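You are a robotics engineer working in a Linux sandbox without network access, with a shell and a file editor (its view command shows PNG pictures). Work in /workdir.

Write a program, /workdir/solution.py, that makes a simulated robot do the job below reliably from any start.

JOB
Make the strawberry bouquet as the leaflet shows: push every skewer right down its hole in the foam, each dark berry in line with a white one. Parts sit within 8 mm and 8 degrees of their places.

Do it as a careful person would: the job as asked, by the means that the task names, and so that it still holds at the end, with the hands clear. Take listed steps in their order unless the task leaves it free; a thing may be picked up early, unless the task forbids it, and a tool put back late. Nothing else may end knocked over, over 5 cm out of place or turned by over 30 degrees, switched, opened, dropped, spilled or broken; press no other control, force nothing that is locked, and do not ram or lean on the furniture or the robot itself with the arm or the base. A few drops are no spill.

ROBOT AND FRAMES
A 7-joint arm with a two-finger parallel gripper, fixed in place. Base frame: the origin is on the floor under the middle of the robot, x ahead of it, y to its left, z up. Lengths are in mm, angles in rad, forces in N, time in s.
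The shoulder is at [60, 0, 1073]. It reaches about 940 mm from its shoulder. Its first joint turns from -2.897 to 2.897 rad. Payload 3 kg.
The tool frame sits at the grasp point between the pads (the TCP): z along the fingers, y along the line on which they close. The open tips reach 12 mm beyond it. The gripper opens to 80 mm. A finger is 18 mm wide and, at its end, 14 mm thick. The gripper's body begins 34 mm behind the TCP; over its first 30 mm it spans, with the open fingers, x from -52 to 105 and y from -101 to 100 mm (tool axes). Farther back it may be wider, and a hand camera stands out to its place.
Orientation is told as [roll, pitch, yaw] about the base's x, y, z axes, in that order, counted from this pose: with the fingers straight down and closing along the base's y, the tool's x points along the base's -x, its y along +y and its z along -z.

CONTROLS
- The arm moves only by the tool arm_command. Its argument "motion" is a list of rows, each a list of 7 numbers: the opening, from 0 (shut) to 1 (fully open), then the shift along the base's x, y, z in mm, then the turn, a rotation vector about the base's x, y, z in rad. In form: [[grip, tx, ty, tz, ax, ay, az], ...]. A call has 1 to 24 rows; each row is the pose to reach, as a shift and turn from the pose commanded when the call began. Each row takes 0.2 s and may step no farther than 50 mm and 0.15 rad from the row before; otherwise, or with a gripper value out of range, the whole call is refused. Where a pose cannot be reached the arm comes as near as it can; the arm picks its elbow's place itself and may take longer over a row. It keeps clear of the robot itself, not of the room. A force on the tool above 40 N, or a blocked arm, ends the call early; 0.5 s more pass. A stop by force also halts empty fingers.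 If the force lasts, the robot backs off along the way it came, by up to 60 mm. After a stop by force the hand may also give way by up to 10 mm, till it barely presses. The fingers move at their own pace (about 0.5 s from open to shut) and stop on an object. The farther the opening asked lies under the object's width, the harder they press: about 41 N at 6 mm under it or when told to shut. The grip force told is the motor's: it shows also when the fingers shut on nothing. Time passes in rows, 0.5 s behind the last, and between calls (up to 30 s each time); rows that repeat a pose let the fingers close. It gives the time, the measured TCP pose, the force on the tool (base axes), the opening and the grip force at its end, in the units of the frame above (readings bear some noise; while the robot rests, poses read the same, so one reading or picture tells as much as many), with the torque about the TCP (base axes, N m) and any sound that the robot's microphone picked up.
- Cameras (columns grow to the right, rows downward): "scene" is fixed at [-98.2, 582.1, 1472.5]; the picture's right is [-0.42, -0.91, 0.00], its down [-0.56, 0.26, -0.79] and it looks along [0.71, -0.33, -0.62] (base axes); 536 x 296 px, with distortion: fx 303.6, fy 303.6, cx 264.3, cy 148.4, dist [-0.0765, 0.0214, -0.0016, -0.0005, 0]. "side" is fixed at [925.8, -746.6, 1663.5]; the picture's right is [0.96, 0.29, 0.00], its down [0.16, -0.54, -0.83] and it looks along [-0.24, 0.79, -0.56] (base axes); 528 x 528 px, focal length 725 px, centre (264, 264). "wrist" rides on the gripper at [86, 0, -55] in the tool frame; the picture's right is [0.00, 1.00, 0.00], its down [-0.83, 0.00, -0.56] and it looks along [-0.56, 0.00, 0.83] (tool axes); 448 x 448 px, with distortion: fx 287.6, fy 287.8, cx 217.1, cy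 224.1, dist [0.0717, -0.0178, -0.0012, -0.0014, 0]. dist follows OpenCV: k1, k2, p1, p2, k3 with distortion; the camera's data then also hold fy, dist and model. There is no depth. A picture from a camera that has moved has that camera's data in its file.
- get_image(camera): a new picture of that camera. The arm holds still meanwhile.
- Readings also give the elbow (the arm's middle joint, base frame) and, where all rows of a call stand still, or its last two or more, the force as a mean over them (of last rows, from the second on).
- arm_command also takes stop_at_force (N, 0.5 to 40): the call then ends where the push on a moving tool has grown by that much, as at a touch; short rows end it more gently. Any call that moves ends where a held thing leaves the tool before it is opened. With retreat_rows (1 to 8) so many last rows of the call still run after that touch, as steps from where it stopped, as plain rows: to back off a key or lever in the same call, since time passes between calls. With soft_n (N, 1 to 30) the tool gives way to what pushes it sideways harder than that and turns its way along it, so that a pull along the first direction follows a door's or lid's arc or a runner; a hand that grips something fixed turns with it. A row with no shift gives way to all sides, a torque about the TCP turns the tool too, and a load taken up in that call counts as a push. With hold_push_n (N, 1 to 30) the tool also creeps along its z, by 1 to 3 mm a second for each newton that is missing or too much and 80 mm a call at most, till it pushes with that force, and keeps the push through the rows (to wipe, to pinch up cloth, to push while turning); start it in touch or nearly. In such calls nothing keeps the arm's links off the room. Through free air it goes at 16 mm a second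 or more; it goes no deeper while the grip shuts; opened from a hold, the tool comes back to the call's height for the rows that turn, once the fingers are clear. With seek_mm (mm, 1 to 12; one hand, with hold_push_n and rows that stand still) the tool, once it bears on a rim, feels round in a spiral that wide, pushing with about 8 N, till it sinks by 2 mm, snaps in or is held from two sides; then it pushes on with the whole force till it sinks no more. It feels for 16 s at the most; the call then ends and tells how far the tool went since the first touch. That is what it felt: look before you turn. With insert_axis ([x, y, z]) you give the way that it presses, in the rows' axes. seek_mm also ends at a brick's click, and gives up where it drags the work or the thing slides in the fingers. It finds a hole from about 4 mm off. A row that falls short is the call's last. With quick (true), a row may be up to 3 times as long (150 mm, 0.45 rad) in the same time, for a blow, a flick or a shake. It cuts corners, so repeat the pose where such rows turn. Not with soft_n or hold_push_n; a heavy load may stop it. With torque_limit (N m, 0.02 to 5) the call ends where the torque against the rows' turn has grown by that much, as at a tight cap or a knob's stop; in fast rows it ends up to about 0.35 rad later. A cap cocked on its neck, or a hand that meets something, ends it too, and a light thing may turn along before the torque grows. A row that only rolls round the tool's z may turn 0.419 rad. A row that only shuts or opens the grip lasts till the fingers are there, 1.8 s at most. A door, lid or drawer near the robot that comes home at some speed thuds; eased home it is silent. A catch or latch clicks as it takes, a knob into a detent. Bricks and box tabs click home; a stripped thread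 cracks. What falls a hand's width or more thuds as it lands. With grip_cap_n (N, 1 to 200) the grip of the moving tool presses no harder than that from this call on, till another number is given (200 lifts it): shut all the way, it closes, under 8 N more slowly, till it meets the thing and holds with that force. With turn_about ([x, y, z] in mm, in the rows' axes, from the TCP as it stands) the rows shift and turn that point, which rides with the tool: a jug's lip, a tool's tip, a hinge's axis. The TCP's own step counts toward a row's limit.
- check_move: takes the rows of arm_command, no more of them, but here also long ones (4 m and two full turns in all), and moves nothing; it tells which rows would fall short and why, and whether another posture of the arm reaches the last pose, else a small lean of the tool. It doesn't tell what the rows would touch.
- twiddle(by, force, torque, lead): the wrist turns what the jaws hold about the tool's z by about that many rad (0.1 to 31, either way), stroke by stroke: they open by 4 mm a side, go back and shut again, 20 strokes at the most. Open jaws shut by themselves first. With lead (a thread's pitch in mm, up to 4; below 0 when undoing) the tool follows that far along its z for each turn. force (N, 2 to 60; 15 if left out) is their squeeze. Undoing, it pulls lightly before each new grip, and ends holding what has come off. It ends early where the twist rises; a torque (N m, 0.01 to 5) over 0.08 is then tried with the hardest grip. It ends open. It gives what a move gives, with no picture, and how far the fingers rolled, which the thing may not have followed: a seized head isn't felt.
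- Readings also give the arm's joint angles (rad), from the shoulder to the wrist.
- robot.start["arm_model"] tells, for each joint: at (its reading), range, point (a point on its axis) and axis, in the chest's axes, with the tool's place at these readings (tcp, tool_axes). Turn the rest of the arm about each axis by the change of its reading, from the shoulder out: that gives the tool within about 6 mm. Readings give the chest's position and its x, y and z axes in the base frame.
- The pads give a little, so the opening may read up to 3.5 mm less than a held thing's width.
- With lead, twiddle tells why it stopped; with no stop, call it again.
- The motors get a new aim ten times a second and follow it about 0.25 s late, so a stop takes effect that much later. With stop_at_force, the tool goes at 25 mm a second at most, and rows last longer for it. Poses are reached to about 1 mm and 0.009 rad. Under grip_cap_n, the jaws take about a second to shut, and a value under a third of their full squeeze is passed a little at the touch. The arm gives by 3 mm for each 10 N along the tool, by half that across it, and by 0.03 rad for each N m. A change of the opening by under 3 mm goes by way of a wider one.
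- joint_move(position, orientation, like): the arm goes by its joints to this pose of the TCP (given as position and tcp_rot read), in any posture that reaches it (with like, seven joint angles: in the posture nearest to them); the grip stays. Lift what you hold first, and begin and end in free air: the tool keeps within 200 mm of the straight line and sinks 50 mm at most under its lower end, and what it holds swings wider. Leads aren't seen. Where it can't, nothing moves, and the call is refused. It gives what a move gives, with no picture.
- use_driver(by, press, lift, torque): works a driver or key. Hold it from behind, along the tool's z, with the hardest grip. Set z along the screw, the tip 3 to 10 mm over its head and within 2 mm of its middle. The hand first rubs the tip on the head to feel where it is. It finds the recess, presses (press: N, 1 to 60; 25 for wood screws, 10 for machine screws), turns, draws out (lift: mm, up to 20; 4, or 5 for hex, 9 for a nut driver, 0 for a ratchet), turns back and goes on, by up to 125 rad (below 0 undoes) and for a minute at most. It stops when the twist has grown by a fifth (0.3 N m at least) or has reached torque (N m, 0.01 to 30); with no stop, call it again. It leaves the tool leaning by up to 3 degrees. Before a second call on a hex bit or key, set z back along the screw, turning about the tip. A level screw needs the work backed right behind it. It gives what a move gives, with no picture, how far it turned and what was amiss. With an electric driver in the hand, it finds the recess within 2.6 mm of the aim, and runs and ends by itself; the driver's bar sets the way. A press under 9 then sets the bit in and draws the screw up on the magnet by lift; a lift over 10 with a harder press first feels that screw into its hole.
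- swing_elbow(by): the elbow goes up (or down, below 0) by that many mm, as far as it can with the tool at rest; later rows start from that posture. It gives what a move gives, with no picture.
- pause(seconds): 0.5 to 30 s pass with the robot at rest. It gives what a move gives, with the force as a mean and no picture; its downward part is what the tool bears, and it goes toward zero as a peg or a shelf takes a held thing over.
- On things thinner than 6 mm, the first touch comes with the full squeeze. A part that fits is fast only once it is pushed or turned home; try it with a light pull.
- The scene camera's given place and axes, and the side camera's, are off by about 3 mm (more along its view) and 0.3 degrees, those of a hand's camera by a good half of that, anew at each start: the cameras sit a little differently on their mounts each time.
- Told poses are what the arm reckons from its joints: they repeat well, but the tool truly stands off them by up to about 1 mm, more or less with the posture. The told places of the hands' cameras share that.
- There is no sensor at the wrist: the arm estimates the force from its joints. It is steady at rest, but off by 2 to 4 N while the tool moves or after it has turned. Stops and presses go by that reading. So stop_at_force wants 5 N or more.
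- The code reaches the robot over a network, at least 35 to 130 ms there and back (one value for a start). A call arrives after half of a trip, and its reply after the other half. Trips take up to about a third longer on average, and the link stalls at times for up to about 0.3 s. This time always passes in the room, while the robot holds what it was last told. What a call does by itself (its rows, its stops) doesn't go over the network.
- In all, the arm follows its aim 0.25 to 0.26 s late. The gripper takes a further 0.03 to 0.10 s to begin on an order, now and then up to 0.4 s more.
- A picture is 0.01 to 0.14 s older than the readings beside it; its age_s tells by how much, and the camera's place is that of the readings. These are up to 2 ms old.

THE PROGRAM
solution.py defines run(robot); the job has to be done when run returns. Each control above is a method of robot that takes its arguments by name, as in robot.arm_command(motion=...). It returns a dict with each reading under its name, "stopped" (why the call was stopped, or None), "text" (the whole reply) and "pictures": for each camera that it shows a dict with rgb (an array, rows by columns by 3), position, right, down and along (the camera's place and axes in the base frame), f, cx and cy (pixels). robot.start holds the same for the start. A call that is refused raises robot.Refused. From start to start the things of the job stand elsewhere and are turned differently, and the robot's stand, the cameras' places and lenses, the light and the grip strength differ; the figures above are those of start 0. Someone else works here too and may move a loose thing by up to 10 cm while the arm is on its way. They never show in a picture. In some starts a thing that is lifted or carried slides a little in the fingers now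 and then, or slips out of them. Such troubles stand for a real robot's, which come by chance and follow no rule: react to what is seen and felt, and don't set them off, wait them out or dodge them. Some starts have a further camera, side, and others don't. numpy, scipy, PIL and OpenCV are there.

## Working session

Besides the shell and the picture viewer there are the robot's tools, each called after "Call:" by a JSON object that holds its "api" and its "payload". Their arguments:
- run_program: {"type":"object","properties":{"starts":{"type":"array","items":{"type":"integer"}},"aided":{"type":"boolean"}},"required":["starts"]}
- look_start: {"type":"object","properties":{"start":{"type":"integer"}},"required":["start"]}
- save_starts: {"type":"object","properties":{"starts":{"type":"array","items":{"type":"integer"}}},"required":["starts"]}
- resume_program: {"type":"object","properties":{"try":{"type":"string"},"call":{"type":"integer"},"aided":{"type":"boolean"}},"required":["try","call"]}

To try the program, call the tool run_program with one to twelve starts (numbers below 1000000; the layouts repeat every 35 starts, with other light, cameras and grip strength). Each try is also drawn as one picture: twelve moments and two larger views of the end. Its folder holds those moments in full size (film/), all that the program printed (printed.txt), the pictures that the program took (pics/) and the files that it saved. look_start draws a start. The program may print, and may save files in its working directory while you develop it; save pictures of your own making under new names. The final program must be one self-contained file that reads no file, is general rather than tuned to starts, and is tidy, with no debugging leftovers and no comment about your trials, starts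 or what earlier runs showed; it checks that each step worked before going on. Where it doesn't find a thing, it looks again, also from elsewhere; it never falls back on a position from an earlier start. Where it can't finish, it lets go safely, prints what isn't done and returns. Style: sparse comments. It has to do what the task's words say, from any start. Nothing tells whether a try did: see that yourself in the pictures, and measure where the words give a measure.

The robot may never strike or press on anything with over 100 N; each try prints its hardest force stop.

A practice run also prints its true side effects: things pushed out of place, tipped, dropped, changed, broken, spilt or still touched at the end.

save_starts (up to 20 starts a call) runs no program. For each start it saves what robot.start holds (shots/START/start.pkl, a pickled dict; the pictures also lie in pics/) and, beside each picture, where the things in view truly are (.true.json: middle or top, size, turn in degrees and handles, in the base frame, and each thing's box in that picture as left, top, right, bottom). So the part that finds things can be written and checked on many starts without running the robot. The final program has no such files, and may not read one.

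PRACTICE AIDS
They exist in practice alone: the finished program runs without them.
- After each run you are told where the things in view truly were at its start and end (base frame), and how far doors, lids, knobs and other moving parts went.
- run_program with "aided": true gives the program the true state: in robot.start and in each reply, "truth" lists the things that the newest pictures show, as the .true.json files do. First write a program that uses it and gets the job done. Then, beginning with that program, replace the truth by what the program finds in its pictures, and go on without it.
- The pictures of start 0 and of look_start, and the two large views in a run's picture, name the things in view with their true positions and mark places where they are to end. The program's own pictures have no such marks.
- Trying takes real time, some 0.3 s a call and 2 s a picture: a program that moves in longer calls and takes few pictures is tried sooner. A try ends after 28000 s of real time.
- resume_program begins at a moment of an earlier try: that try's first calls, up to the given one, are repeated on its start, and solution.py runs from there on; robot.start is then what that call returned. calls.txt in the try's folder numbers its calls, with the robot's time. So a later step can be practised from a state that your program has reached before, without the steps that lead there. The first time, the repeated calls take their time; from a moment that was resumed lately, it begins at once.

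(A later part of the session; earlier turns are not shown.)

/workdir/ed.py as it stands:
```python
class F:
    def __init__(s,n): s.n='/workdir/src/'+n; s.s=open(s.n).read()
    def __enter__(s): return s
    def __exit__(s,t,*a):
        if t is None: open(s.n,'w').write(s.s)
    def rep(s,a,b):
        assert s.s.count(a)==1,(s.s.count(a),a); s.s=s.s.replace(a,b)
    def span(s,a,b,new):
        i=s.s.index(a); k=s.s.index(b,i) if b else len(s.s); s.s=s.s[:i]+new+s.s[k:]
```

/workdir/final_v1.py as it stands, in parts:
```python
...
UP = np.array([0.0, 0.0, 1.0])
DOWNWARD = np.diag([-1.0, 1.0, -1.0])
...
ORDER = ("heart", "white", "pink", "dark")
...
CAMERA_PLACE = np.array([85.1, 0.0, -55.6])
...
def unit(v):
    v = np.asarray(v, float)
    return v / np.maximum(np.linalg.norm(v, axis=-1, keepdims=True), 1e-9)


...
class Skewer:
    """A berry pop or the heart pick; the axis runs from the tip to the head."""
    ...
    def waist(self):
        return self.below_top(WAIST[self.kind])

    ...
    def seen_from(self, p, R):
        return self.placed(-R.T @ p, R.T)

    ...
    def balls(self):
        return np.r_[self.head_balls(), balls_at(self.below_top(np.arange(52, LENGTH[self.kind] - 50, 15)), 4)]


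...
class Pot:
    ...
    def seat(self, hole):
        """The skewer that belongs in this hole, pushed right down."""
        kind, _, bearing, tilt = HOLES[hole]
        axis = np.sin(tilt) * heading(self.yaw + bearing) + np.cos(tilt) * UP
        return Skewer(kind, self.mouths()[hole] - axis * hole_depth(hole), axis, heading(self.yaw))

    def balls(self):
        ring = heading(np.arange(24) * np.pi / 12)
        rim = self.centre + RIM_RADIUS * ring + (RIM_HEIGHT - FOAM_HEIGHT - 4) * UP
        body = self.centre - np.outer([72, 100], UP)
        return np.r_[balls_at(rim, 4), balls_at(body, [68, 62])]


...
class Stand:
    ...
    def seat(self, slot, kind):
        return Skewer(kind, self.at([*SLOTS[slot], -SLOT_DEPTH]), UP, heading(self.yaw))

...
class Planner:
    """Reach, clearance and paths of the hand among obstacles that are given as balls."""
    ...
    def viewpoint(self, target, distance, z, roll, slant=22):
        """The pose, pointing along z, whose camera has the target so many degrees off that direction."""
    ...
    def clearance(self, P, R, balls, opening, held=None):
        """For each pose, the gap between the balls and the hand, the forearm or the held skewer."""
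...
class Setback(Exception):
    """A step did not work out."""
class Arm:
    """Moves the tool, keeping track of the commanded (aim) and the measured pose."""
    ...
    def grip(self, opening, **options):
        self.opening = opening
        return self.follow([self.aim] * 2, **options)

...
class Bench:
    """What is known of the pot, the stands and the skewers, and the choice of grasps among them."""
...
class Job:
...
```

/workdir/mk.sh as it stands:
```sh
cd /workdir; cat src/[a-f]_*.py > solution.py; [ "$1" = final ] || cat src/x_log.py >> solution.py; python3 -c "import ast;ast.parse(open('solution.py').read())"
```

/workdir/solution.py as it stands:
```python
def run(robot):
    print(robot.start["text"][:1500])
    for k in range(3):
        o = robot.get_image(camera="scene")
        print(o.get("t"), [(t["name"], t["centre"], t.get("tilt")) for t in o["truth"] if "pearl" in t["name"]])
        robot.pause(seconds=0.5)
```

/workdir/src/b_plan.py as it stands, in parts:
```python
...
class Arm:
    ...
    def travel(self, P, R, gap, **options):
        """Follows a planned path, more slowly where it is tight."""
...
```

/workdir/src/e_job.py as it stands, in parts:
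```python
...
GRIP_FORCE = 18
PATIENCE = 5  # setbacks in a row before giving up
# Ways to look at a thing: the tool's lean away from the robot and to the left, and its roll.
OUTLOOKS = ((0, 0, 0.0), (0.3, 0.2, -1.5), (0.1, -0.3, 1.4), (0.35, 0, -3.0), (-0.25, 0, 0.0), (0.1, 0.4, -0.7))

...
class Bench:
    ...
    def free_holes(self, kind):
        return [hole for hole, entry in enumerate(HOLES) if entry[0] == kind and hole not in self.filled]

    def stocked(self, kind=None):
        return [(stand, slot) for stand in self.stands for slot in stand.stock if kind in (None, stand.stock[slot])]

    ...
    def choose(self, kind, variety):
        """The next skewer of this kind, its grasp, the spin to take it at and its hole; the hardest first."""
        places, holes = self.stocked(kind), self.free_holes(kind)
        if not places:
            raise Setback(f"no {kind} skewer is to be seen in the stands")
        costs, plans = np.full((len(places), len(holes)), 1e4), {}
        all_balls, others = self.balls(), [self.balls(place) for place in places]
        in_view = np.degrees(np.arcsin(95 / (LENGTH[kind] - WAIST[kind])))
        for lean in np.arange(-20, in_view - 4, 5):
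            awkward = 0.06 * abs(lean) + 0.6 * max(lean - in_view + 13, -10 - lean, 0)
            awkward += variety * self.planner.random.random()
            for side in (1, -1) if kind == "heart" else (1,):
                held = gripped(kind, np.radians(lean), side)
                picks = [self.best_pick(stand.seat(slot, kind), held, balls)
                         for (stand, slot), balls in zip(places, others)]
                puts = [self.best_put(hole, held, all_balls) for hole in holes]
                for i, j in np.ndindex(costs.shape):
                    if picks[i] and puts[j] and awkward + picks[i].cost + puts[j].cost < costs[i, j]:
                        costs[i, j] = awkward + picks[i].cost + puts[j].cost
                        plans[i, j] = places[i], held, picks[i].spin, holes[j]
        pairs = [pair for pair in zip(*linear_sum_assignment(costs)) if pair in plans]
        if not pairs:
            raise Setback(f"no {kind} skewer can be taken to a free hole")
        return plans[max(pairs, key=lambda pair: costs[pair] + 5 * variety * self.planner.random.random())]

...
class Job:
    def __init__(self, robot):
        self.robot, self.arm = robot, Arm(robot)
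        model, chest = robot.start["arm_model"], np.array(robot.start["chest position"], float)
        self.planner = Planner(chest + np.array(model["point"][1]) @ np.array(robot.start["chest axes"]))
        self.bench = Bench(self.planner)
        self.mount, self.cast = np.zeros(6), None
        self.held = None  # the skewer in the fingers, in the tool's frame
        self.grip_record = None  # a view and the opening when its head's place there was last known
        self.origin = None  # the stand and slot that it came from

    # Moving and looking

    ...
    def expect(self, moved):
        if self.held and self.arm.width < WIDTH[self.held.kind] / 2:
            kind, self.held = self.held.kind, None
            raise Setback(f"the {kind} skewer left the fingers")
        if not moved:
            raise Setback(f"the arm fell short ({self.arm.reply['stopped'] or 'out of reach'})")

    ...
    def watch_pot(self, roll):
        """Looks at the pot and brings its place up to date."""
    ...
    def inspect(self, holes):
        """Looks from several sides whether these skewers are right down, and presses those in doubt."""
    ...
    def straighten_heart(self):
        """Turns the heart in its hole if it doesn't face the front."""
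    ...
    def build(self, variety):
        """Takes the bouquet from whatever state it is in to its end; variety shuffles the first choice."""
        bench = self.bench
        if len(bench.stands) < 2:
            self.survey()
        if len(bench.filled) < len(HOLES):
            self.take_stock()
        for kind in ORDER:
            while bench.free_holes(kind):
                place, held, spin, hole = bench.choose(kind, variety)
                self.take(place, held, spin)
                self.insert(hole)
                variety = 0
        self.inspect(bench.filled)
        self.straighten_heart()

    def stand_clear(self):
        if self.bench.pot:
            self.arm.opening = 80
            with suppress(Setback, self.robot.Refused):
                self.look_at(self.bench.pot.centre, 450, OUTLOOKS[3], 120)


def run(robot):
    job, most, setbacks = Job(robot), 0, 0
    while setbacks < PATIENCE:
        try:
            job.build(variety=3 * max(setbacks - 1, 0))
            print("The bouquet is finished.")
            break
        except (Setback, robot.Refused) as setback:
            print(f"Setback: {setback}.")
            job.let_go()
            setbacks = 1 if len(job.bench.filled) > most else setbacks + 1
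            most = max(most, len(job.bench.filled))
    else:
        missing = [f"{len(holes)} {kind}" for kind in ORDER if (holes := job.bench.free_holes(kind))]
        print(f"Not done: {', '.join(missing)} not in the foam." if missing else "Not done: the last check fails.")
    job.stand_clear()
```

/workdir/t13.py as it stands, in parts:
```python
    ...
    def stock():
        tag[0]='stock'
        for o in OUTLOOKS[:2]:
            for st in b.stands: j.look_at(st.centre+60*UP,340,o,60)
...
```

```bash
cd /workdir && cp final_v1.py solution.py && cat >> solution.py <<'E'


import pickle
_run = run
def run(robot):
    rec = []
    follow = Arm.follow
    jobs = []
    init = Job.__init__
    def init2(self, r):
        init(self, r); jobs.append(self)
    Job.__init__ = init2
    class Done(BaseException): pass
    def follow2(self, poses, **o):
        a, t0 = self.aim, self.reply.get("t")
        ok = follow(self, poses, **o)
        h = jobs[0].held
        rec.append(dict(aim=a, poses=poses, held=h and (h.kind, h.tip, h.axis, h.across), text=self.reply["text"], t=self.reply.get("t")))
        if self.reply.get("t") > 150: raise Done()
        return ok
    Arm.follow = follow2
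    try: _run(robot)
    except Done: pass
    pickle.dump(rec, open("rec.pkl", "wb"))
E
```

```text
(no output)
```

Call:
{"api": "run_program", "payload": {"starts": [525013], "aided": true}}

```text
start 525013: the program ran to its end; ended at 151 s after 103 calls; force stops 0; side effects: bq white is still touched; picture: runs/018_start525013/film.png
truly, at the start (base frame, mm): weighted tin planter pot middle [663.0, 317.0, 799.0], turned -27.0 degrees; heart pick middle [854.0, 45.0, 857.0], turned -36.0 degrees; pearl berry pop middle [409.0, 537.0, 837.0], turned -54.0 degrees; pearl berry pop middle [498.0, 416.0, 837.0], turned -54.0 degrees; pearl berry pop middle [787.0, 145.0, 837.0], turned -36.0 degrees; pearl berry pop middle [907.0, 56.0, 837.0], turned -36.0 degrees; pink berry pop middle [345.0, 490.0, 819.0], turned -54.0 degrees; dark berry pop middle [799.0, 36.0, 819.0], turned -36.0 degrees; pink berry pop middle [389.0, 430.0, 819.0], turned -54.0 degrees; dark berry pop middle [739.0, 81.0, 819.0], turned -36.0 degrees; pink berry pop middle [433.0, 369.0, 819.0], turned -54.0 degrees; dark berry pop middle [454.0, 477.0, 819.0], turned -54.0 degrees; pink berry pop middle [860.0, -9.0, 819.0], turned -36.0 degrees; dark berry pop middle [847.0, 100.0, 819.0], turned -36.0 degrees
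truly, at the end (base frame, mm): weighted tin planter pot middle [663.0, 317.0, 799.0], turned -27.0 degrees; heart pick middle [662.0, 319.0, 933.0], turned -27.0 degrees; pearl berry pop middle [409.0, 537.0, 837.0], turned -54.0 degrees; pearl berry pop middle [712.0, 332.0, 963.0], turned -89.0 degrees; pearl berry pop middle [787.0, 145.0, 837.0], turned -36.0 degrees; pearl berry pop middle [676.0, 278.0, 909.0], turned 7.0 degrees; pink berry pop middle [345.0, 490.0, 819.0], turned -54.0 degrees; dark berry pop middle [799.0, 36.0, 819.0], turned -36.0 degrees; pink berry pop middle [389.0, 430.0, 819.0], turned -54.0 degrees; dark berry pop middle [739.0, 81.0, 819.0], turned -36.0 degrees; pink berry pop middle [433.0, 369.0, 819.0], turned -54.0 degrees; dark berry pop middle [454.0, 477.0, 819.0], turned -54.0 degrees; pink berry pop middle [860.0, -9.0, 819.0], turned -36.0 degrees; dark berry pop middle [847.0, 100.0, 819.0], turned -36.0 degrees; bouquet leaflet middle [851.0, 486.0, 863.0], turned -44.0 degrees; drying stand middle [823.0, 69.0, 753.0], turned -36.0 degrees
truly, parts that move: pink treat box lid flap turns from 90 (shut) to 0 (open) degrees: 0 at the start, 0 to 0 on the way, 0 at the end
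Setback: the white skewer left the fingers.
```

```bash
cd /workdir && cp final_v1.py solution.py && sed -n '/def watch_pot/,/no longer/p' solution.py && cat > t20.py <<'E'
import json, pickle, numpy as np
from solution import *
np.set_printoptions(precision=1,suppress=True,linewidth=160)
rec=pickle.load(open('runs/018_start525013/rec.pkl','rb'))
for r in rec:
    if 'left the tool' in r['text']: print(r['t'],len(r['poses']),r['aim'][0],r['poses'][-1][0],r['text'].split('\n')[1],r['text'].split('\n')[-2:])
j=json.load(open('runs/016_start525013/pics/121_wrist.json'))
A=np.array([j['right'],j['down'],j['along']]); T=np.array([[0,1,0],[-.829,0,-.559],[-.559,0,.829]])
R=A.T@T; U,_,V=np.linalg.svd(R); R=U@V; p=np.array(j['position'])-R@CAMERA_PLACE
print(p)
pl=Planner(np.array([60,0,1073.])); b=Bench(pl)
b.pot=Pot(np.array([663,317,858.]),np.radians(-27)); 
b.stands=[Stand(np.array([823,69,776.]),np.radians(-36)),Stand(np.array([421.5,453,776.]),np.radians(-54))]
for k,c in [('white',(409,537)),('pink',(345,490)),('pink',(389,430)),('pink',(433,369)),('pink',(860,-9)),('dark',(799,36)),('dark',(739,81)),('dark',(454,477)),('dark',(847,100))]:
    s,i=min(((s,i) for s in b.stands for i in range(8)),key=lambda q:np.linalg.norm(q[0].seat(q[1],k).tip[:2]-c)); s.stock[i]=k
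b.filled={0}|{min(range(1,5),key=lambda h:np.linalg.norm(b.pot.seat(h).waist[:2]-c)) for c in [(702,330),(676,278)]}
held=Skewer('white',np.array([787,145,736.+56]),UP,np.array([1.,0,0])).seen_from(p,R); print('held',held.tip,held.waist)
for roll in (-0.6,-0.5,-0.4,0.4,0.5,0.6):
    target=b.pot.centre; outlook=(0.0,0,roll)
    import inspect
    out=unit((target-pl.shoulder)*[1,1,0])
    for ol in [(0,0,roll)]:
        z=ol[0]*out+ol[1]*np.cross(UP,out)-UP
        for extra in range(0,300,15):
            P,Q=pl.viewpoint(target,300+extra,z,roll)
            if pl.clearance(P[None],Q[None],b.balls(),80,held)[0]>30: break
        print(roll,P,Rotation.from_matrix(Q@DOWNWARD).as_euler('xyz')*100)
E
python3 t20.py
```

```text
    def watch_pot(self, roll):
        """Looks at the pot and brings its place up to date."""
        bench = self.bench
        for attempt, outlook in enumerate(((0.2 - 0.2 * np.cos(roll), 0, roll), *OUTLOOKS)):
            view = self.look_at(bench.pot.centre, 330 + 25 * attempt, outlook)
            if self.follow_pot(view):
                return view
            pot = find_pot(view, bench.pot.centre[2] + np.array([-20, 20]))
            if pot:
                pot.centre = view.on_level(view.project(pot.centre), bench.pot.centre[2])[0]
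                self.settle_pot(pot)
                if self.follow_pot(view):
                    return view
        raise Setback("the pot is no longer to be seen")
112.2 7 [497.5 416.4 912.2] [497.1 416.3 968.2] position: [497.2, 416.7, 963.1] ['chest axes: [[1.0, 0.0, 0.0], [0.0, 1.0, 0.0], [0.0, 0.0, 1.0]]', 'stopped in row 7: the held thing left the tool; the commanded pose is now the measured one']
[787.6 143.9 967.9]
held [  0.2   0.9 175.9] [-0.3  1.2  2.9]
-0.6 [ 628.6  259.9 1177.9] [  0.    0.  102.9]
-0.5 [ 630.6  272.1 1150.1] [ 0.   0.  94.5]
-0.4 [ 634.2  283.6 1122.3] [ 0.   0.  85.9]
0.4 [ 608.   310.6 1150.1] [ 0.   0.  11.6]
0.5 [ 607.6  315.7 1150.1] [0.  0.  2.3]
0.6 [ 602.1  321.  1164. ] [ 0.   0.  -6.5]
```

```bash
cd /workdir && cat >> t20.py <<'E'
print('---')
class Fake(Arm):
    def __init__(s,aim): s.aim=aim
    def follow(s,poses,**o): return poses
for roll in (0.5,0.55,0.6,0.7,0.8):
    ol=(0.2-0.2*np.cos(roll),0,roll); z=ol[0]*out-UP
    for extra in range(0,300,15):
        P,Q=pl.viewpoint(target,330+extra,z,roll)
        if pl.clearance(P[None],Q[None],b.balls(),80,held)[0]>30: break
    path=pl.path((p,R),(P,Q),b.balls(),866,35,held)
    rows=Fake((p,R)).travel(*path)
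    print(roll,'goal',P,'rows',len(rows),'min gap',path[2].min().round(1))
    if roll in(0.5,0.6,0.7):
      for i,(a,B) in enumerate(rows,1): print('  ',i,a,Rotation.from_matrix(B@DOWNWARD).as_euler('xyz')*100,pl.clearance(a[None],B[None],b.balls(),35,held).round(0))
E
python3 t20.py | sed -n '/---/,$p'
```

```text
---
0.5 goal [ 601.3  312.4 1148.8] rows 16 min gap 14.5
   1 [783.7 147.5 987.9] [ 0.2 -0.3 74.1] [31.]
   2 [ 775.7  154.7 1027.9] [ 0.2 -0.4 70.7] [63.]
   3 [ 767.7  161.9 1067.9] [ 0.2 -0.5 67.4] [69.]
   4 [ 759.7  169.2 1107.9] [ 0.2 -0.6 64.1] [87.]
   5 [ 737.7  189.  1138.4] [ 0.2 -0.8 55. ] [73.]
   6 [ 715.7  208.9 1168.9] [ 0.2 -1.1 46.2] [44.]
   7 [ 699.6  223.5 1191.3] [ 0.3 -1.3 39.7] [30.]
   8 [ 685.   236.8 1211.6] [ 0.3 -1.4 34. ] [31.]
   9 [ 665.9  254.  1238. ] [ 0.5 -1.6 26.6] [49.]
   10 [ 643.9  273.9 1268.5] [ 0.6 -1.8 18.2] [55.]
   11 [ 626.4  289.7 1274.5] [ 0.8 -2.  11.6] [55.]
   12 [ 619.   296.4 1237.4] [ 0.9 -2.1  8.8] [32.]
   13 [ 613.9  301.  1211.6] [ 0.9 -2.1  6.9] [29.]
   14 [ 608.7  305.7 1185.9] [ 1.  -2.1  5. ] [30.]
   15 [ 603.   310.8 1157.4] [ 1.1 -2.2  2.9] [33.]
   16 [ 601.3  312.4 1148.8] [ 1.1 -2.2  2.3] [35.]
0.55 goal [ 600.   314.3 1148.5] rows 16 min gap 14.7
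0.6 goal [ 598.8  316.1 1148.3] rows 16 min gap 14.7
   1 [787.6 143.9 988.8] [ 0.2 -0.3 75.8] [32.]
   2 [ 787.6  143.9 1030.5] [ 0.2 -0.3 75.8] [53.]
   3 [ 787.6  143.9 1072.2] [ 0.2 -0.3 75.8] [57.]
   4 [ 784.5  146.8 1111.5] [ 0.2 -0.3 74.3] [76.]
   5 [ 760.6  168.5 1138.3] [ 0.1 -0.7 63.3] [103.]
   6 [ 736.8  190.3 1165.1] [ 0.2 -1.1 52.4] [72.]
   7 [ 712.9  212.  1191.9] [ 0.3 -1.5 41.8] [46.]
   8 [ 692.3  230.9 1215.1] [ 0.4 -1.8 32.7] [38.]
   9 [ 670.   251.1 1240.1] [ 0.7 -2.2 23. ] [51.]
   10 [ 646.2  272.9 1266.8] [ 1.  -2.5 12.8] [53.]
   11 [ 625.4  291.9 1279.7] [ 1.3 -2.7  4. ] [58.]
   12 [ 617.8  298.7 1242.6] [ 1.5 -2.8  0.9] [32.]
   13 [ 612.6  303.5 1216.8] [ 1.6 -2.8 -1.3] [26.]
   14 [ 607.4  308.2 1191.1] [ 1.7 -2.9 -3.4] [28.]
   15 [ 601.6  313.5 1162.6] [ 1.8 -2.9 -5.8] [32.]
   16 [ 598.8  316.1 1148.3] [ 1.8 -3.  -7. ] [35.]
0.7 goal [ 596.3  319.6 1147.7] rows 16 min gap 14.7
   1 [787.6 143.9 988.8] [ 0.2 -0.3 75.8] [32.]
   2 [ 787.6  143.9 1030.5] [ 0.2 -0.3 75.8] [53.]
   3 [ 787.6  143.9 1072.2] [ 0.2 -0.3 75.8] [57.]
   4 [ 784.5  146.8 1111.4] [ 0.2 -0.4 74.2] [76.]
   5 [ 760.8  168.5 1137.6] [ 0.1 -0.9 62.2] [103.]
   6 [ 737.1  190.3 1163.8] [ 0.2 -1.4 50.4] [72.]
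   7 [ 713.4  212.  1190. ] [ 0.4 -1.9 38.8] [45.]
   8 [ 692.9  230.9 1212.7] [ 0.6 -2.4 28.8] [36.]
   9 [ 670.8  251.2 1237.1] [ 1.  -2.8 18.3] [50.]
   10 [ 647.1  272.9 1263.3] [ 1.5 -3.2  7.1] [49.]
   11 [ 624.4  293.8 1284.8] [ 2.  -3.5 -3.5] [61.]
   12 [ 616.8  300.8 1247.7] [ 2.2 -3.6 -7. ] [33.]
   13 [ 612.1  305.1 1224.8] [ 2.4 -3.6 -9.1] [25.]
   14 [ 607.4  309.4 1202. ] [  2.5  -3.7 -11.3] [26.]
   15 [ 602.1  314.2 1176.3] [  2.7  -3.7 -13.7] [30.]
   16 [ 596.3  319.6 1147.7] [  2.8  -3.8 -16.3] [35.]
0.8 goal [ 600.1  322.1 1133.5] rows 19 min gap 14.7
```

```bash
cd /workdir && python3 - <<'E'
from ed import F
with F('e_job.py') as f:
    f.rep("""PATIENCE = 5  # setbacks in a row before giving up
""","""PATIENCE = 5  # setbacks in a row before giving up
SEARCHES = 3  # vain searches for a skewer before going on without it
""")
    f.rep("""        if not places:
            raise Setback(f"no {kind} skewer is to be seen in the stands")
""","")
    f.rep("""        self.origin = None  # the stand and slot that it came from
""","""        self.origin = None  # the stand and slot that it came from
        self.searches = dict.fromkeys(ORDER, 0)
""")
    f.rep("""            while bench.free_holes(kind):
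""","""            while bench.stocked(kind):
""")
    f.rep("""                variety = 0
        self.inspect(bench.filled)
        self.straighten_heart()
""","""                variety = 0
            if bench.free_holes(kind):
                self.searches[kind] += 1
                if self.searches[kind] < SEARCHES:
                    raise Setback(f"no {kind} skewer is to be seen in the stands")
        self.inspect(bench.filled)
        if not bench.free_holes("heart"):
            self.straighten_heart()
""")
    f.rep("""            print("The bouquet is finished.")
            break
""","""            break
""")
    f.rep("""    else:
        missing = [f"{len(holes)} {kind}" for kind in ORDER if (holes := job.bench.free_holes(kind))]
        print(f"Not done: {', '.join(missing)} not in the foam." if missing else "Not done: the last check fails.")
    job.stand_clear()""","""    job.stand_clear()
    missing = [f"{len(holes)} {kind}" for kind in ORDER if (holes := job.bench.free_holes(kind))]
    if missing:
        print(f"Not done: {', '.join(missing)} not in the foam.")
    elif setbacks == PATIENCE:
        print("Not done: the last check fails.")
    else:
        print("The bouquet is finished.")""")
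E
sh mk.sh final; diff final_v1.py solution.py; cp solution.py final_v2.py; cat >> solution.py <<'E'


_insert, _dropped = Job.insert, []
def insert(self, hole):
    if self.held.kind == "white" and len(self.bench.filled) == 3 and not _dropped:
        _dropped.append(1)
        self.watch_pot(0.0)
        self.arm.grip(60); self.arm.grip(0); self.expect(True)
    return _insert(self, hole)
Job.insert = insert
E
```

```text
871a872
> SEARCHES = 3  # vain searches for a skewer before going on without it
941,942d941
<         if not places:
<             raise Setback(f"no {kind} skewer is to be seen in the stands")
997a997
>         self.searches = dict.fromkeys(ORDER, 0)
1418c1418
<             while bench.free_holes(kind):
---
>             while bench.stocked(kind):
1422a1423,1426
>             if bench.free_holes(kind):
>                 self.searches[kind] += 1
>                 if self.searches[kind] < SEARCHES:
>                     raise Setback(f"no {kind} skewer is to be seen in the stands")
1424c1428,1429
<         self.straighten_heart()
---
>         if not bench.free_holes("heart"):
>             self.straighten_heart()
1438d1442
<             print("The bouquet is finished.")
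1445,1447d1448
<     else:
<         missing = [f"{len(holes)} {kind}" for kind in ORDER if (holes := job.bench.free_holes(kind))]
<         print(f"Not done: {', '.join(missing)} not in the foam." if missing else "Not done: the last check fails.")
1448a1450,1456
>     missing = [f"{len(holes)} {kind}" for kind in ORDER if (holes := job.bench.free_holes(kind))]
>     if missing:
>         print(f"Not done: {', '.join(missing)} not in the foam.")
>     elif setbacks == PATIENCE:
>         print("Not done: the last check fails.")
>     else:
>         print("The bouquet is finished.")
```

Call:
{"api": "run_program", "payload": {"starts": [13,21,26], "aided": true}}

```text
start 13: the program ran to its end; ended at 825 s after 540 calls; force stops 0; side effects: none; picture: runs/019_start13/film.png
truly, at the start (base frame, mm): weighted tin planter pot middle [663.0, 317.0, 799.0], turned -27.0 degrees; heart pick middle [854.0, 45.0, 857.0], turned -36.0 degrees; pearl berry pop middle [409.0, 537.0, 837.0], turned -54.0 degrees; pearl berry pop middle [498.0, 416.0, 837.0], turned -54.0 degrees; pearl berry pop middle [787.0, 145.0, 837.0], turned -36.0 degrees; pearl berry pop middle [907.0, 56.0, 837.0], turned -36.0 degrees; pink berry pop middle [345.0, 490.0, 819.0], turned -54.0 degrees; dark berry pop middle [799.0, 36.0, 819.0], turned -36.0 degrees; pink berry pop middle [389.0, 430.0, 819.0], turned -54.0 degrees; dark berry pop middle [739.0, 81.0, 819.0], turned -36.0 degrees; pink berry pop middle [433.0, 369.0, 819.0], turned -54.0 degrees; dark berry pop middle [454.0, 477.0, 819.0], turned -54.0 degrees; pink berry pop middle [860.0, -9.0, 819.0], turned -36.0 degrees; dark berry pop middle [847.0, 100.0, 819.0], turned -36.0 degrees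; drying stand middle [422.0, 454.0, 753.0], turned -54.0 degrees
truly, at the end (base frame, mm): weighted tin planter pot middle [663.0, 317.0, 799.0], turned -27.0 degrees; heart pick middle [661.0, 318.0, 933.0], turned -26.0 degrees; pearl berry pop middle [650.0, 356.0, 909.0], turned -86.0 degrees; pearl berry pop middle [702.0, 331.0, 909.0], turned -87.0 degrees; pearl berry pop middle [578.0, 188.0, 741.0], turned -143.0 degrees; pearl berry pop middle [676.0, 278.0, 909.0], turned 5.0 degrees; pink berry pop middle [634.0, 259.0, 886.0], turned -95.0 degrees; dark berry pop middle [601.0, 296.0, 886.0], turned 8.0 degrees; pink berry pop middle [605.0, 347.0, 886.0], turned -108.0 degrees; dark berry pop middle [643.0, 380.0, 886.0], turned 63.0 degrees; pink berry pop middle [693.0, 375.0, 886.0], turned -166.0 degrees; dark berry pop middle [726.0, 338.0, 886.0], turned -155.0 degrees; pink berry pop middle [722.0, 288.0, 886.0], turned 6.0 degrees; dark berry pop middle [683.0, 255.0, 886.0], turned 43.0 degrees
truly, parts that move: pink treat box lid flap turns from 90 (shut) to 0 (open) degrees: 0 at the start, 0 to 0 on the way, 0 at the end
Setback: the white skewer left the fingers.
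Setback: no white skewer is to be seen in the stands.
Setback: no white skewer is to be seen in the stands.
Setback: the dark skewer doesn't find its hole.
Not done: 1 white not in the foam.

start 21: the program ran to its end; ended at 606 s after 392 calls; force stops 0; side effects: bq white on the floor; picture: runs/019_start21/film.png
truly, at the start (base frame, mm): weighted tin planter pot middle [627.0, 272.0, 799.0], turned -74.0 degrees; heart pick middle [749.0, 17.0, 857.0], turned -48.0 degrees; pearl berry pop middle [483.0, 585.0, 837.0], turned -74.0 degrees; pearl berry pop middle [525.0, 441.0, 837.0], turned -74.0 degrees; pearl berry pop middle [702.0, 128.0, 837.0], turned -48.0 degrees; pearl berry pop middle [803.0, 17.0, 837.0], turned -48.0 degrees; pink berry pop middle [406.0, 563.0, 819.0], turned -74.0 degrees; dark berry pop middle [693.0, 19.0, 819.0], turned -48.0 degrees; pink berry pop middle [427.0, 491.0, 819.0], turned -74.0 degrees; dark berry pop middle [643.0, 74.0, 819.0], turned -48.0 degrees; pink berry pop middle [448.0, 419.0, 819.0], turned -74.0 degrees; dark berry pop middle [504.0, 513.0, 819.0], turned -74.0 degrees; pink berry pop middle [744.0, -37.0, 819.0], turned -48.0 degrees; dark berry pop middle [753.0, 72.0, 819.0], turned -48.0 degrees
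truly, at the end (base frame, mm): weighted tin planter pot middle [627.0, 272.0, 799.0], turned -74.0 degrees; heart pick middle [625.0, 274.0, 933.0], turned -73.0 degrees; pearl berry pop middle [646.0, 309.0, 909.0], turned -123.0 degrees; pearl berry pop middle [592.0, 293.0, 909.0], turned 26.0 degrees; pearl berry pop middle [247.0, 63.0, 42.0], turned 52.0 degrees; pearl berry pop middle [607.0, 237.0, 909.0], turned 7.0 degrees; pink berry pop middle [564.0, 254.0, 886.0], turned -152.0 degrees; dark berry pop middle [596.0, 215.0, 886.0], turned -31.0 degrees; pink berry pop middle [646.0, 209.0, 886.0], turned -51.0 degrees; dark berry pop middle [570.0, 304.0, 887.0], turned -5.0 degrees; pink berry pop middle [609.0, 335.0, 886.0], turned -74.0 degrees; dark berry pop middle [659.0, 330.0, 886.0], turned -73.0 degrees; pink berry pop middle [690.0, 291.0, 886.0], turned 175.0 degrees; dark berry pop middle [685.0, 241.0, 886.0], turned -48.0 degrees
truly, parts that move: pink treat box lid flap turns from 90 (shut) to 0 (open) degrees: 0 at the start, 0 to 0 on the way, 0 at the end; light switch rocker turns from -7 (shut) to 7 (open) degrees: 7 at the start, 7 to 7 on the way, 7 at the end
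Setback: the white skewer left the fingers.
Setback: no white skewer is to be seen in the stands.
Setback: no white skewer is to be seen in the stands.
Not done: 1 white not in the foam.

start 26: the program ran to its end; ended at 608 s after 401 calls; force stops 0; side effects: bq white on the floor; picture: runs/019_start26/film.png
truly, at the start (base frame, mm): weighted tin planter pot middle [626.0, 335.0, 799.0], turned -26.0 degrees; heart pick middle [749.0, 74.0, 857.0], turned -49.0 degrees; pearl berry pop middle [347.0, 462.0, 837.0], turned -47.0 degrees; pearl berry pop middle [449.0, 352.0, 837.0], turned -47.0 degrees; pearl berry pop middle [705.0, 186.0, 837.0], turned -49.0 degrees; pearl berry pop middle [804.0, 72.0, 837.0], turned -49.0 degrees; pink berry pop middle [288.0, 408.0, 819.0], turned -47.0 degrees; dark berry pop middle [694.0, 77.0, 819.0], turned -49.0 degrees; pink berry pop middle [339.0, 353.0, 819.0], turned -47.0 degrees; dark berry pop middle [645.0, 134.0, 819.0], turned -49.0 degrees; pink berry pop middle [390.0, 298.0, 819.0], turned -47.0 degrees; dark berry pop middle [398.0, 407.0, 819.0], turned -47.0 degrees; pink berry pop middle [743.0, 20.0, 819.0], turned -49.0 degrees; dark berry pop middle [754.0, 129.0, 819.0], turned -49.0 degrees
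truly, at the end (base frame, mm): weighted tin planter pot middle [626.0, 335.0, 799.0], turned -26.0 degrees; heart pick middle [628.0, 336.0, 933.0], turned -26.0 degrees; pearl berry pop middle [664.0, 348.0, 909.0], turned -83.0 degrees; pearl berry pop middle [613.0, 374.0, 909.0], turned -75.0 degrees; pearl berry pop middle [587.0, 321.0, 909.0], turned -104.0 degrees; pearl berry pop middle [177.0, -619.0, 11.0], turned 5.0 degrees; pink berry pop middle [567.0, 363.0, 886.0], turned -165.0 degrees; dark berry pop middle [688.0, 356.0, 886.0], turned -86.0 degrees; pink berry pop middle [598.0, 275.0, 886.0], turned -82.0 degrees; dark berry pop middle [647.0, 273.0, 886.0], turned -61.0 degrees; pink berry pop middle [654.0, 394.0, 886.0], turned -166.0 degrees; dark berry pop middle [564.0, 313.0, 886.0], turned 54.0 degrees; pink berry pop middle [685.0, 306.0, 886.0], turned -49.0 degrees; dark berry pop middle [605.0, 397.0, 886.0], turned 8.0 degrees
truly, parts that move: pink treat box lid flap turns from 90 (shut) to 0 (open) degrees: 0 at the start, 0 to 0 on the way, 0 at the end
Setback: the white skewer left the fingers.
Setback: no white skewer is to be seen in the stands.
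Setback: no white skewer is to be seen in the stands.
Not done: 1 white not in the foam.
```

```bash
cd /workdir && cp final_v2.py solution.py && python3 - <<'E'
import json,glob,numpy as np
from PIL import Image, ImageDraw
d='runs/019_start13/pics/'
alln=sorted(f.split('/')[-1][:3] for f in glob.glob(d+'*_wrist.png'))[1:]
P=[np.array(json.load(open(d+n+'_wrist.json'))['position']) for n in alln]
print(' '.join(f"{n}:{p[0]:.0f},{p[1]:.0f},{p[2]:.0f}" for n,p in list(zip(alln,P))[-105:]))
E
```

```text
309:365,414,940 311:365,413,996 313:593,170,1212 315:583,127,1020 317:567,127,1015 319:570,134,1000 324:567,126,1014 326:398,322,1148 328:383,347,988 331:382,346,932 333:381,345,989 335:536,272,1192 337:480,342,1030 339:471,334,1024 341:479,331,1011 346:472,333,1025 348:452,310,1141 350:481,380,939 353:480,381,883 355:480,380,940 357:535,308,1161 361:672,374,1044 363:680,358,1038 365:674,356,1024 373:685,359,1054 375:707,0,1148 377:765,48,964 380:766,48,908 383:766,47,964 385:669,157,1213 387:726,117,982 389:741,117,978 391:740,124,965 395:742,117,978 397:696,66,1151 399:665,78,1002 403:666,77,946 405:667,76,1002 407:627,152,1208 409:611,423,1091 411:634,392,1086 413:637,384,1071 417:635,391,1086 419:707,-0,1148 422:736,-3,1003 425:738,-4,947 427:738,-4,1002 429:581,190,1201 431:503,221,1039 433:503,205,1034 437:504,221,1040 439:504,206,1037 443:504,222,1042 445:503,207,1039 450:503,224,1043 452:504,208,1041 456:515,221,1050 458:515,206,1046 462:514,222,1050 464:514,207,1046 469:568,246,1082 471:566,230,1077 476:566,248,1082 478:567,231,1077 482:566,247,1081 484:565,231,1077 488:565,248,1083 490:564,233,1077 495:696,58,1151 497:706,74,1078 499:784,-20,1015 502:784,-20,991 507:695,57,1151 509:342,356,1150 511:487,252,1099 513:727,-121,1101 516:732,276,1110 518:214,522,1098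 522:446,456,1175 525:840,51,1174 529:721,59,1162 531:392,418,1171 533:466,240,1094 535:701,-117,1092 537:708,-0,1147 539:737,-3,1002 542:736,-2,946 544:736,-2,1002 546:592,172,1212 548:517,216,1043 551:518,200,1038 555:517,216,1043 557:517,201,1040 561:517,217,1045 563:517,202,1042 567:515,218,1047 569:516,204,1043 571:522,206,1032 579:504,200,1069 581:535,382,1154 584:554,261,1164 586:656,176,1155 588:664,319,1248 590:663,321,1298 592:693,302,1306
```

```bash
cd /workdir && python3 - <<'E'
from PIL import Image, ImageDraw
d='runs/019_start13/pics/'
ns=['431','433','452','471','548','551','569','571']
im=Image.new('RGB',(4*360,2*360))
for k,n in enumerate(ns):
    a=Image.open(d+n+'_wrist.png').convert('RGB').resize((360,360)); ImageDraw.Draw(a).text((3,3),n,fill='yellow')
    im.paste(a,(k%4*360,k//4*360))
im.save('m_13.png')
E
```

```text
(no output)
```

View /workdir/m_13.png

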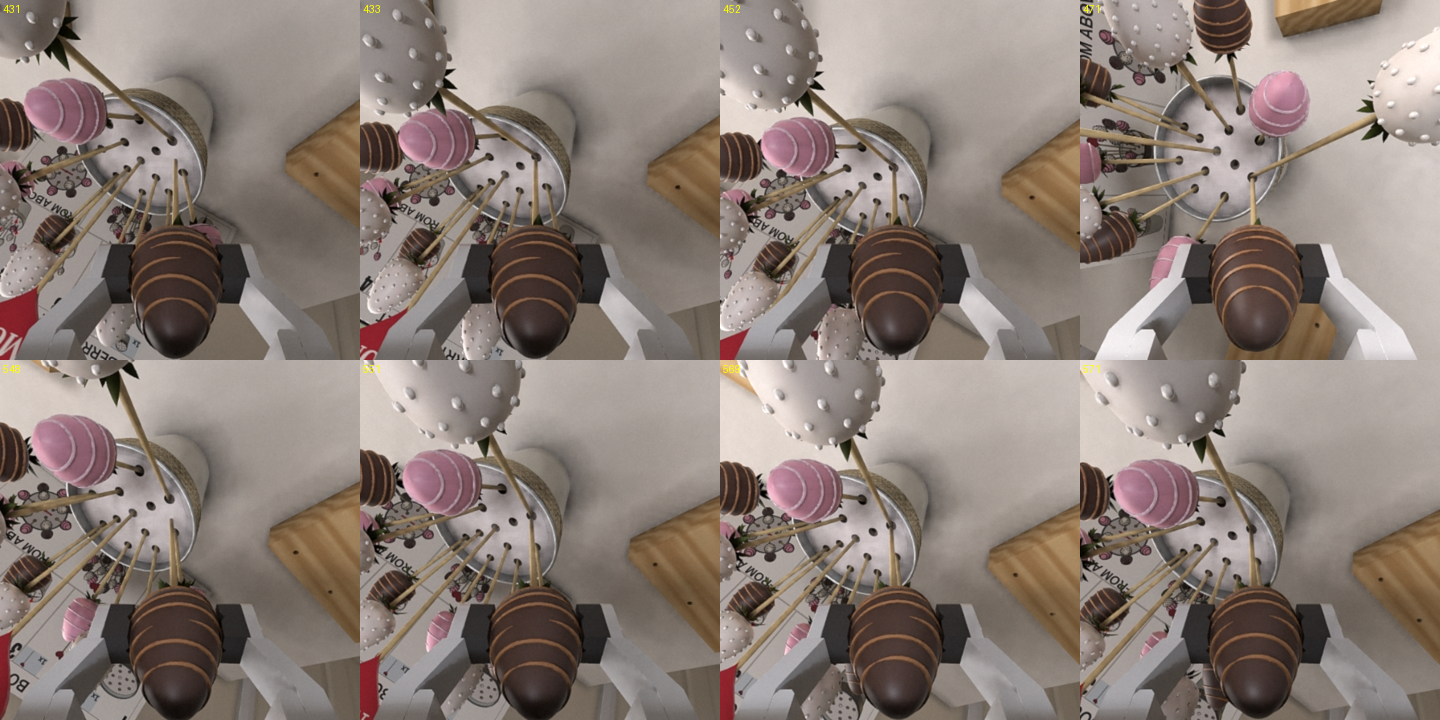

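```bash
cd /workdir && sh mk.sh final && cmp solution.py final_v2.py && tail -22 solution.py
```

```text
                self.look_at(self.bench.pot.centre, 450, OUTLOOKS[3], 120)


def run(robot):
    job, most, setbacks = Job(robot), 0, 0
    while setbacks < PATIENCE:
        try:
            job.build(variety=3 * max(setbacks - 1, 0))
            break
        except (Setback, robot.Refused) as setback:
            print(f"Setback: {setback}.")
            job.let_go()
            setbacks = 1 if len(job.bench.filled) > most else setbacks + 1
            most = max(most, len(job.bench.filled))
    job.stand_clear()
    missing = [f"{len(holes)} {kind}" for kind in ORDER if (holes := job.bench.free_holes(kind))]
    if missing:
        print(f"Not done: {', '.join(missing)} not in the foam.")
    elif setbacks == PATIENCE:
        print("Not done: the last check fails.")
    else:
        print("The bouquet is finished.")
```

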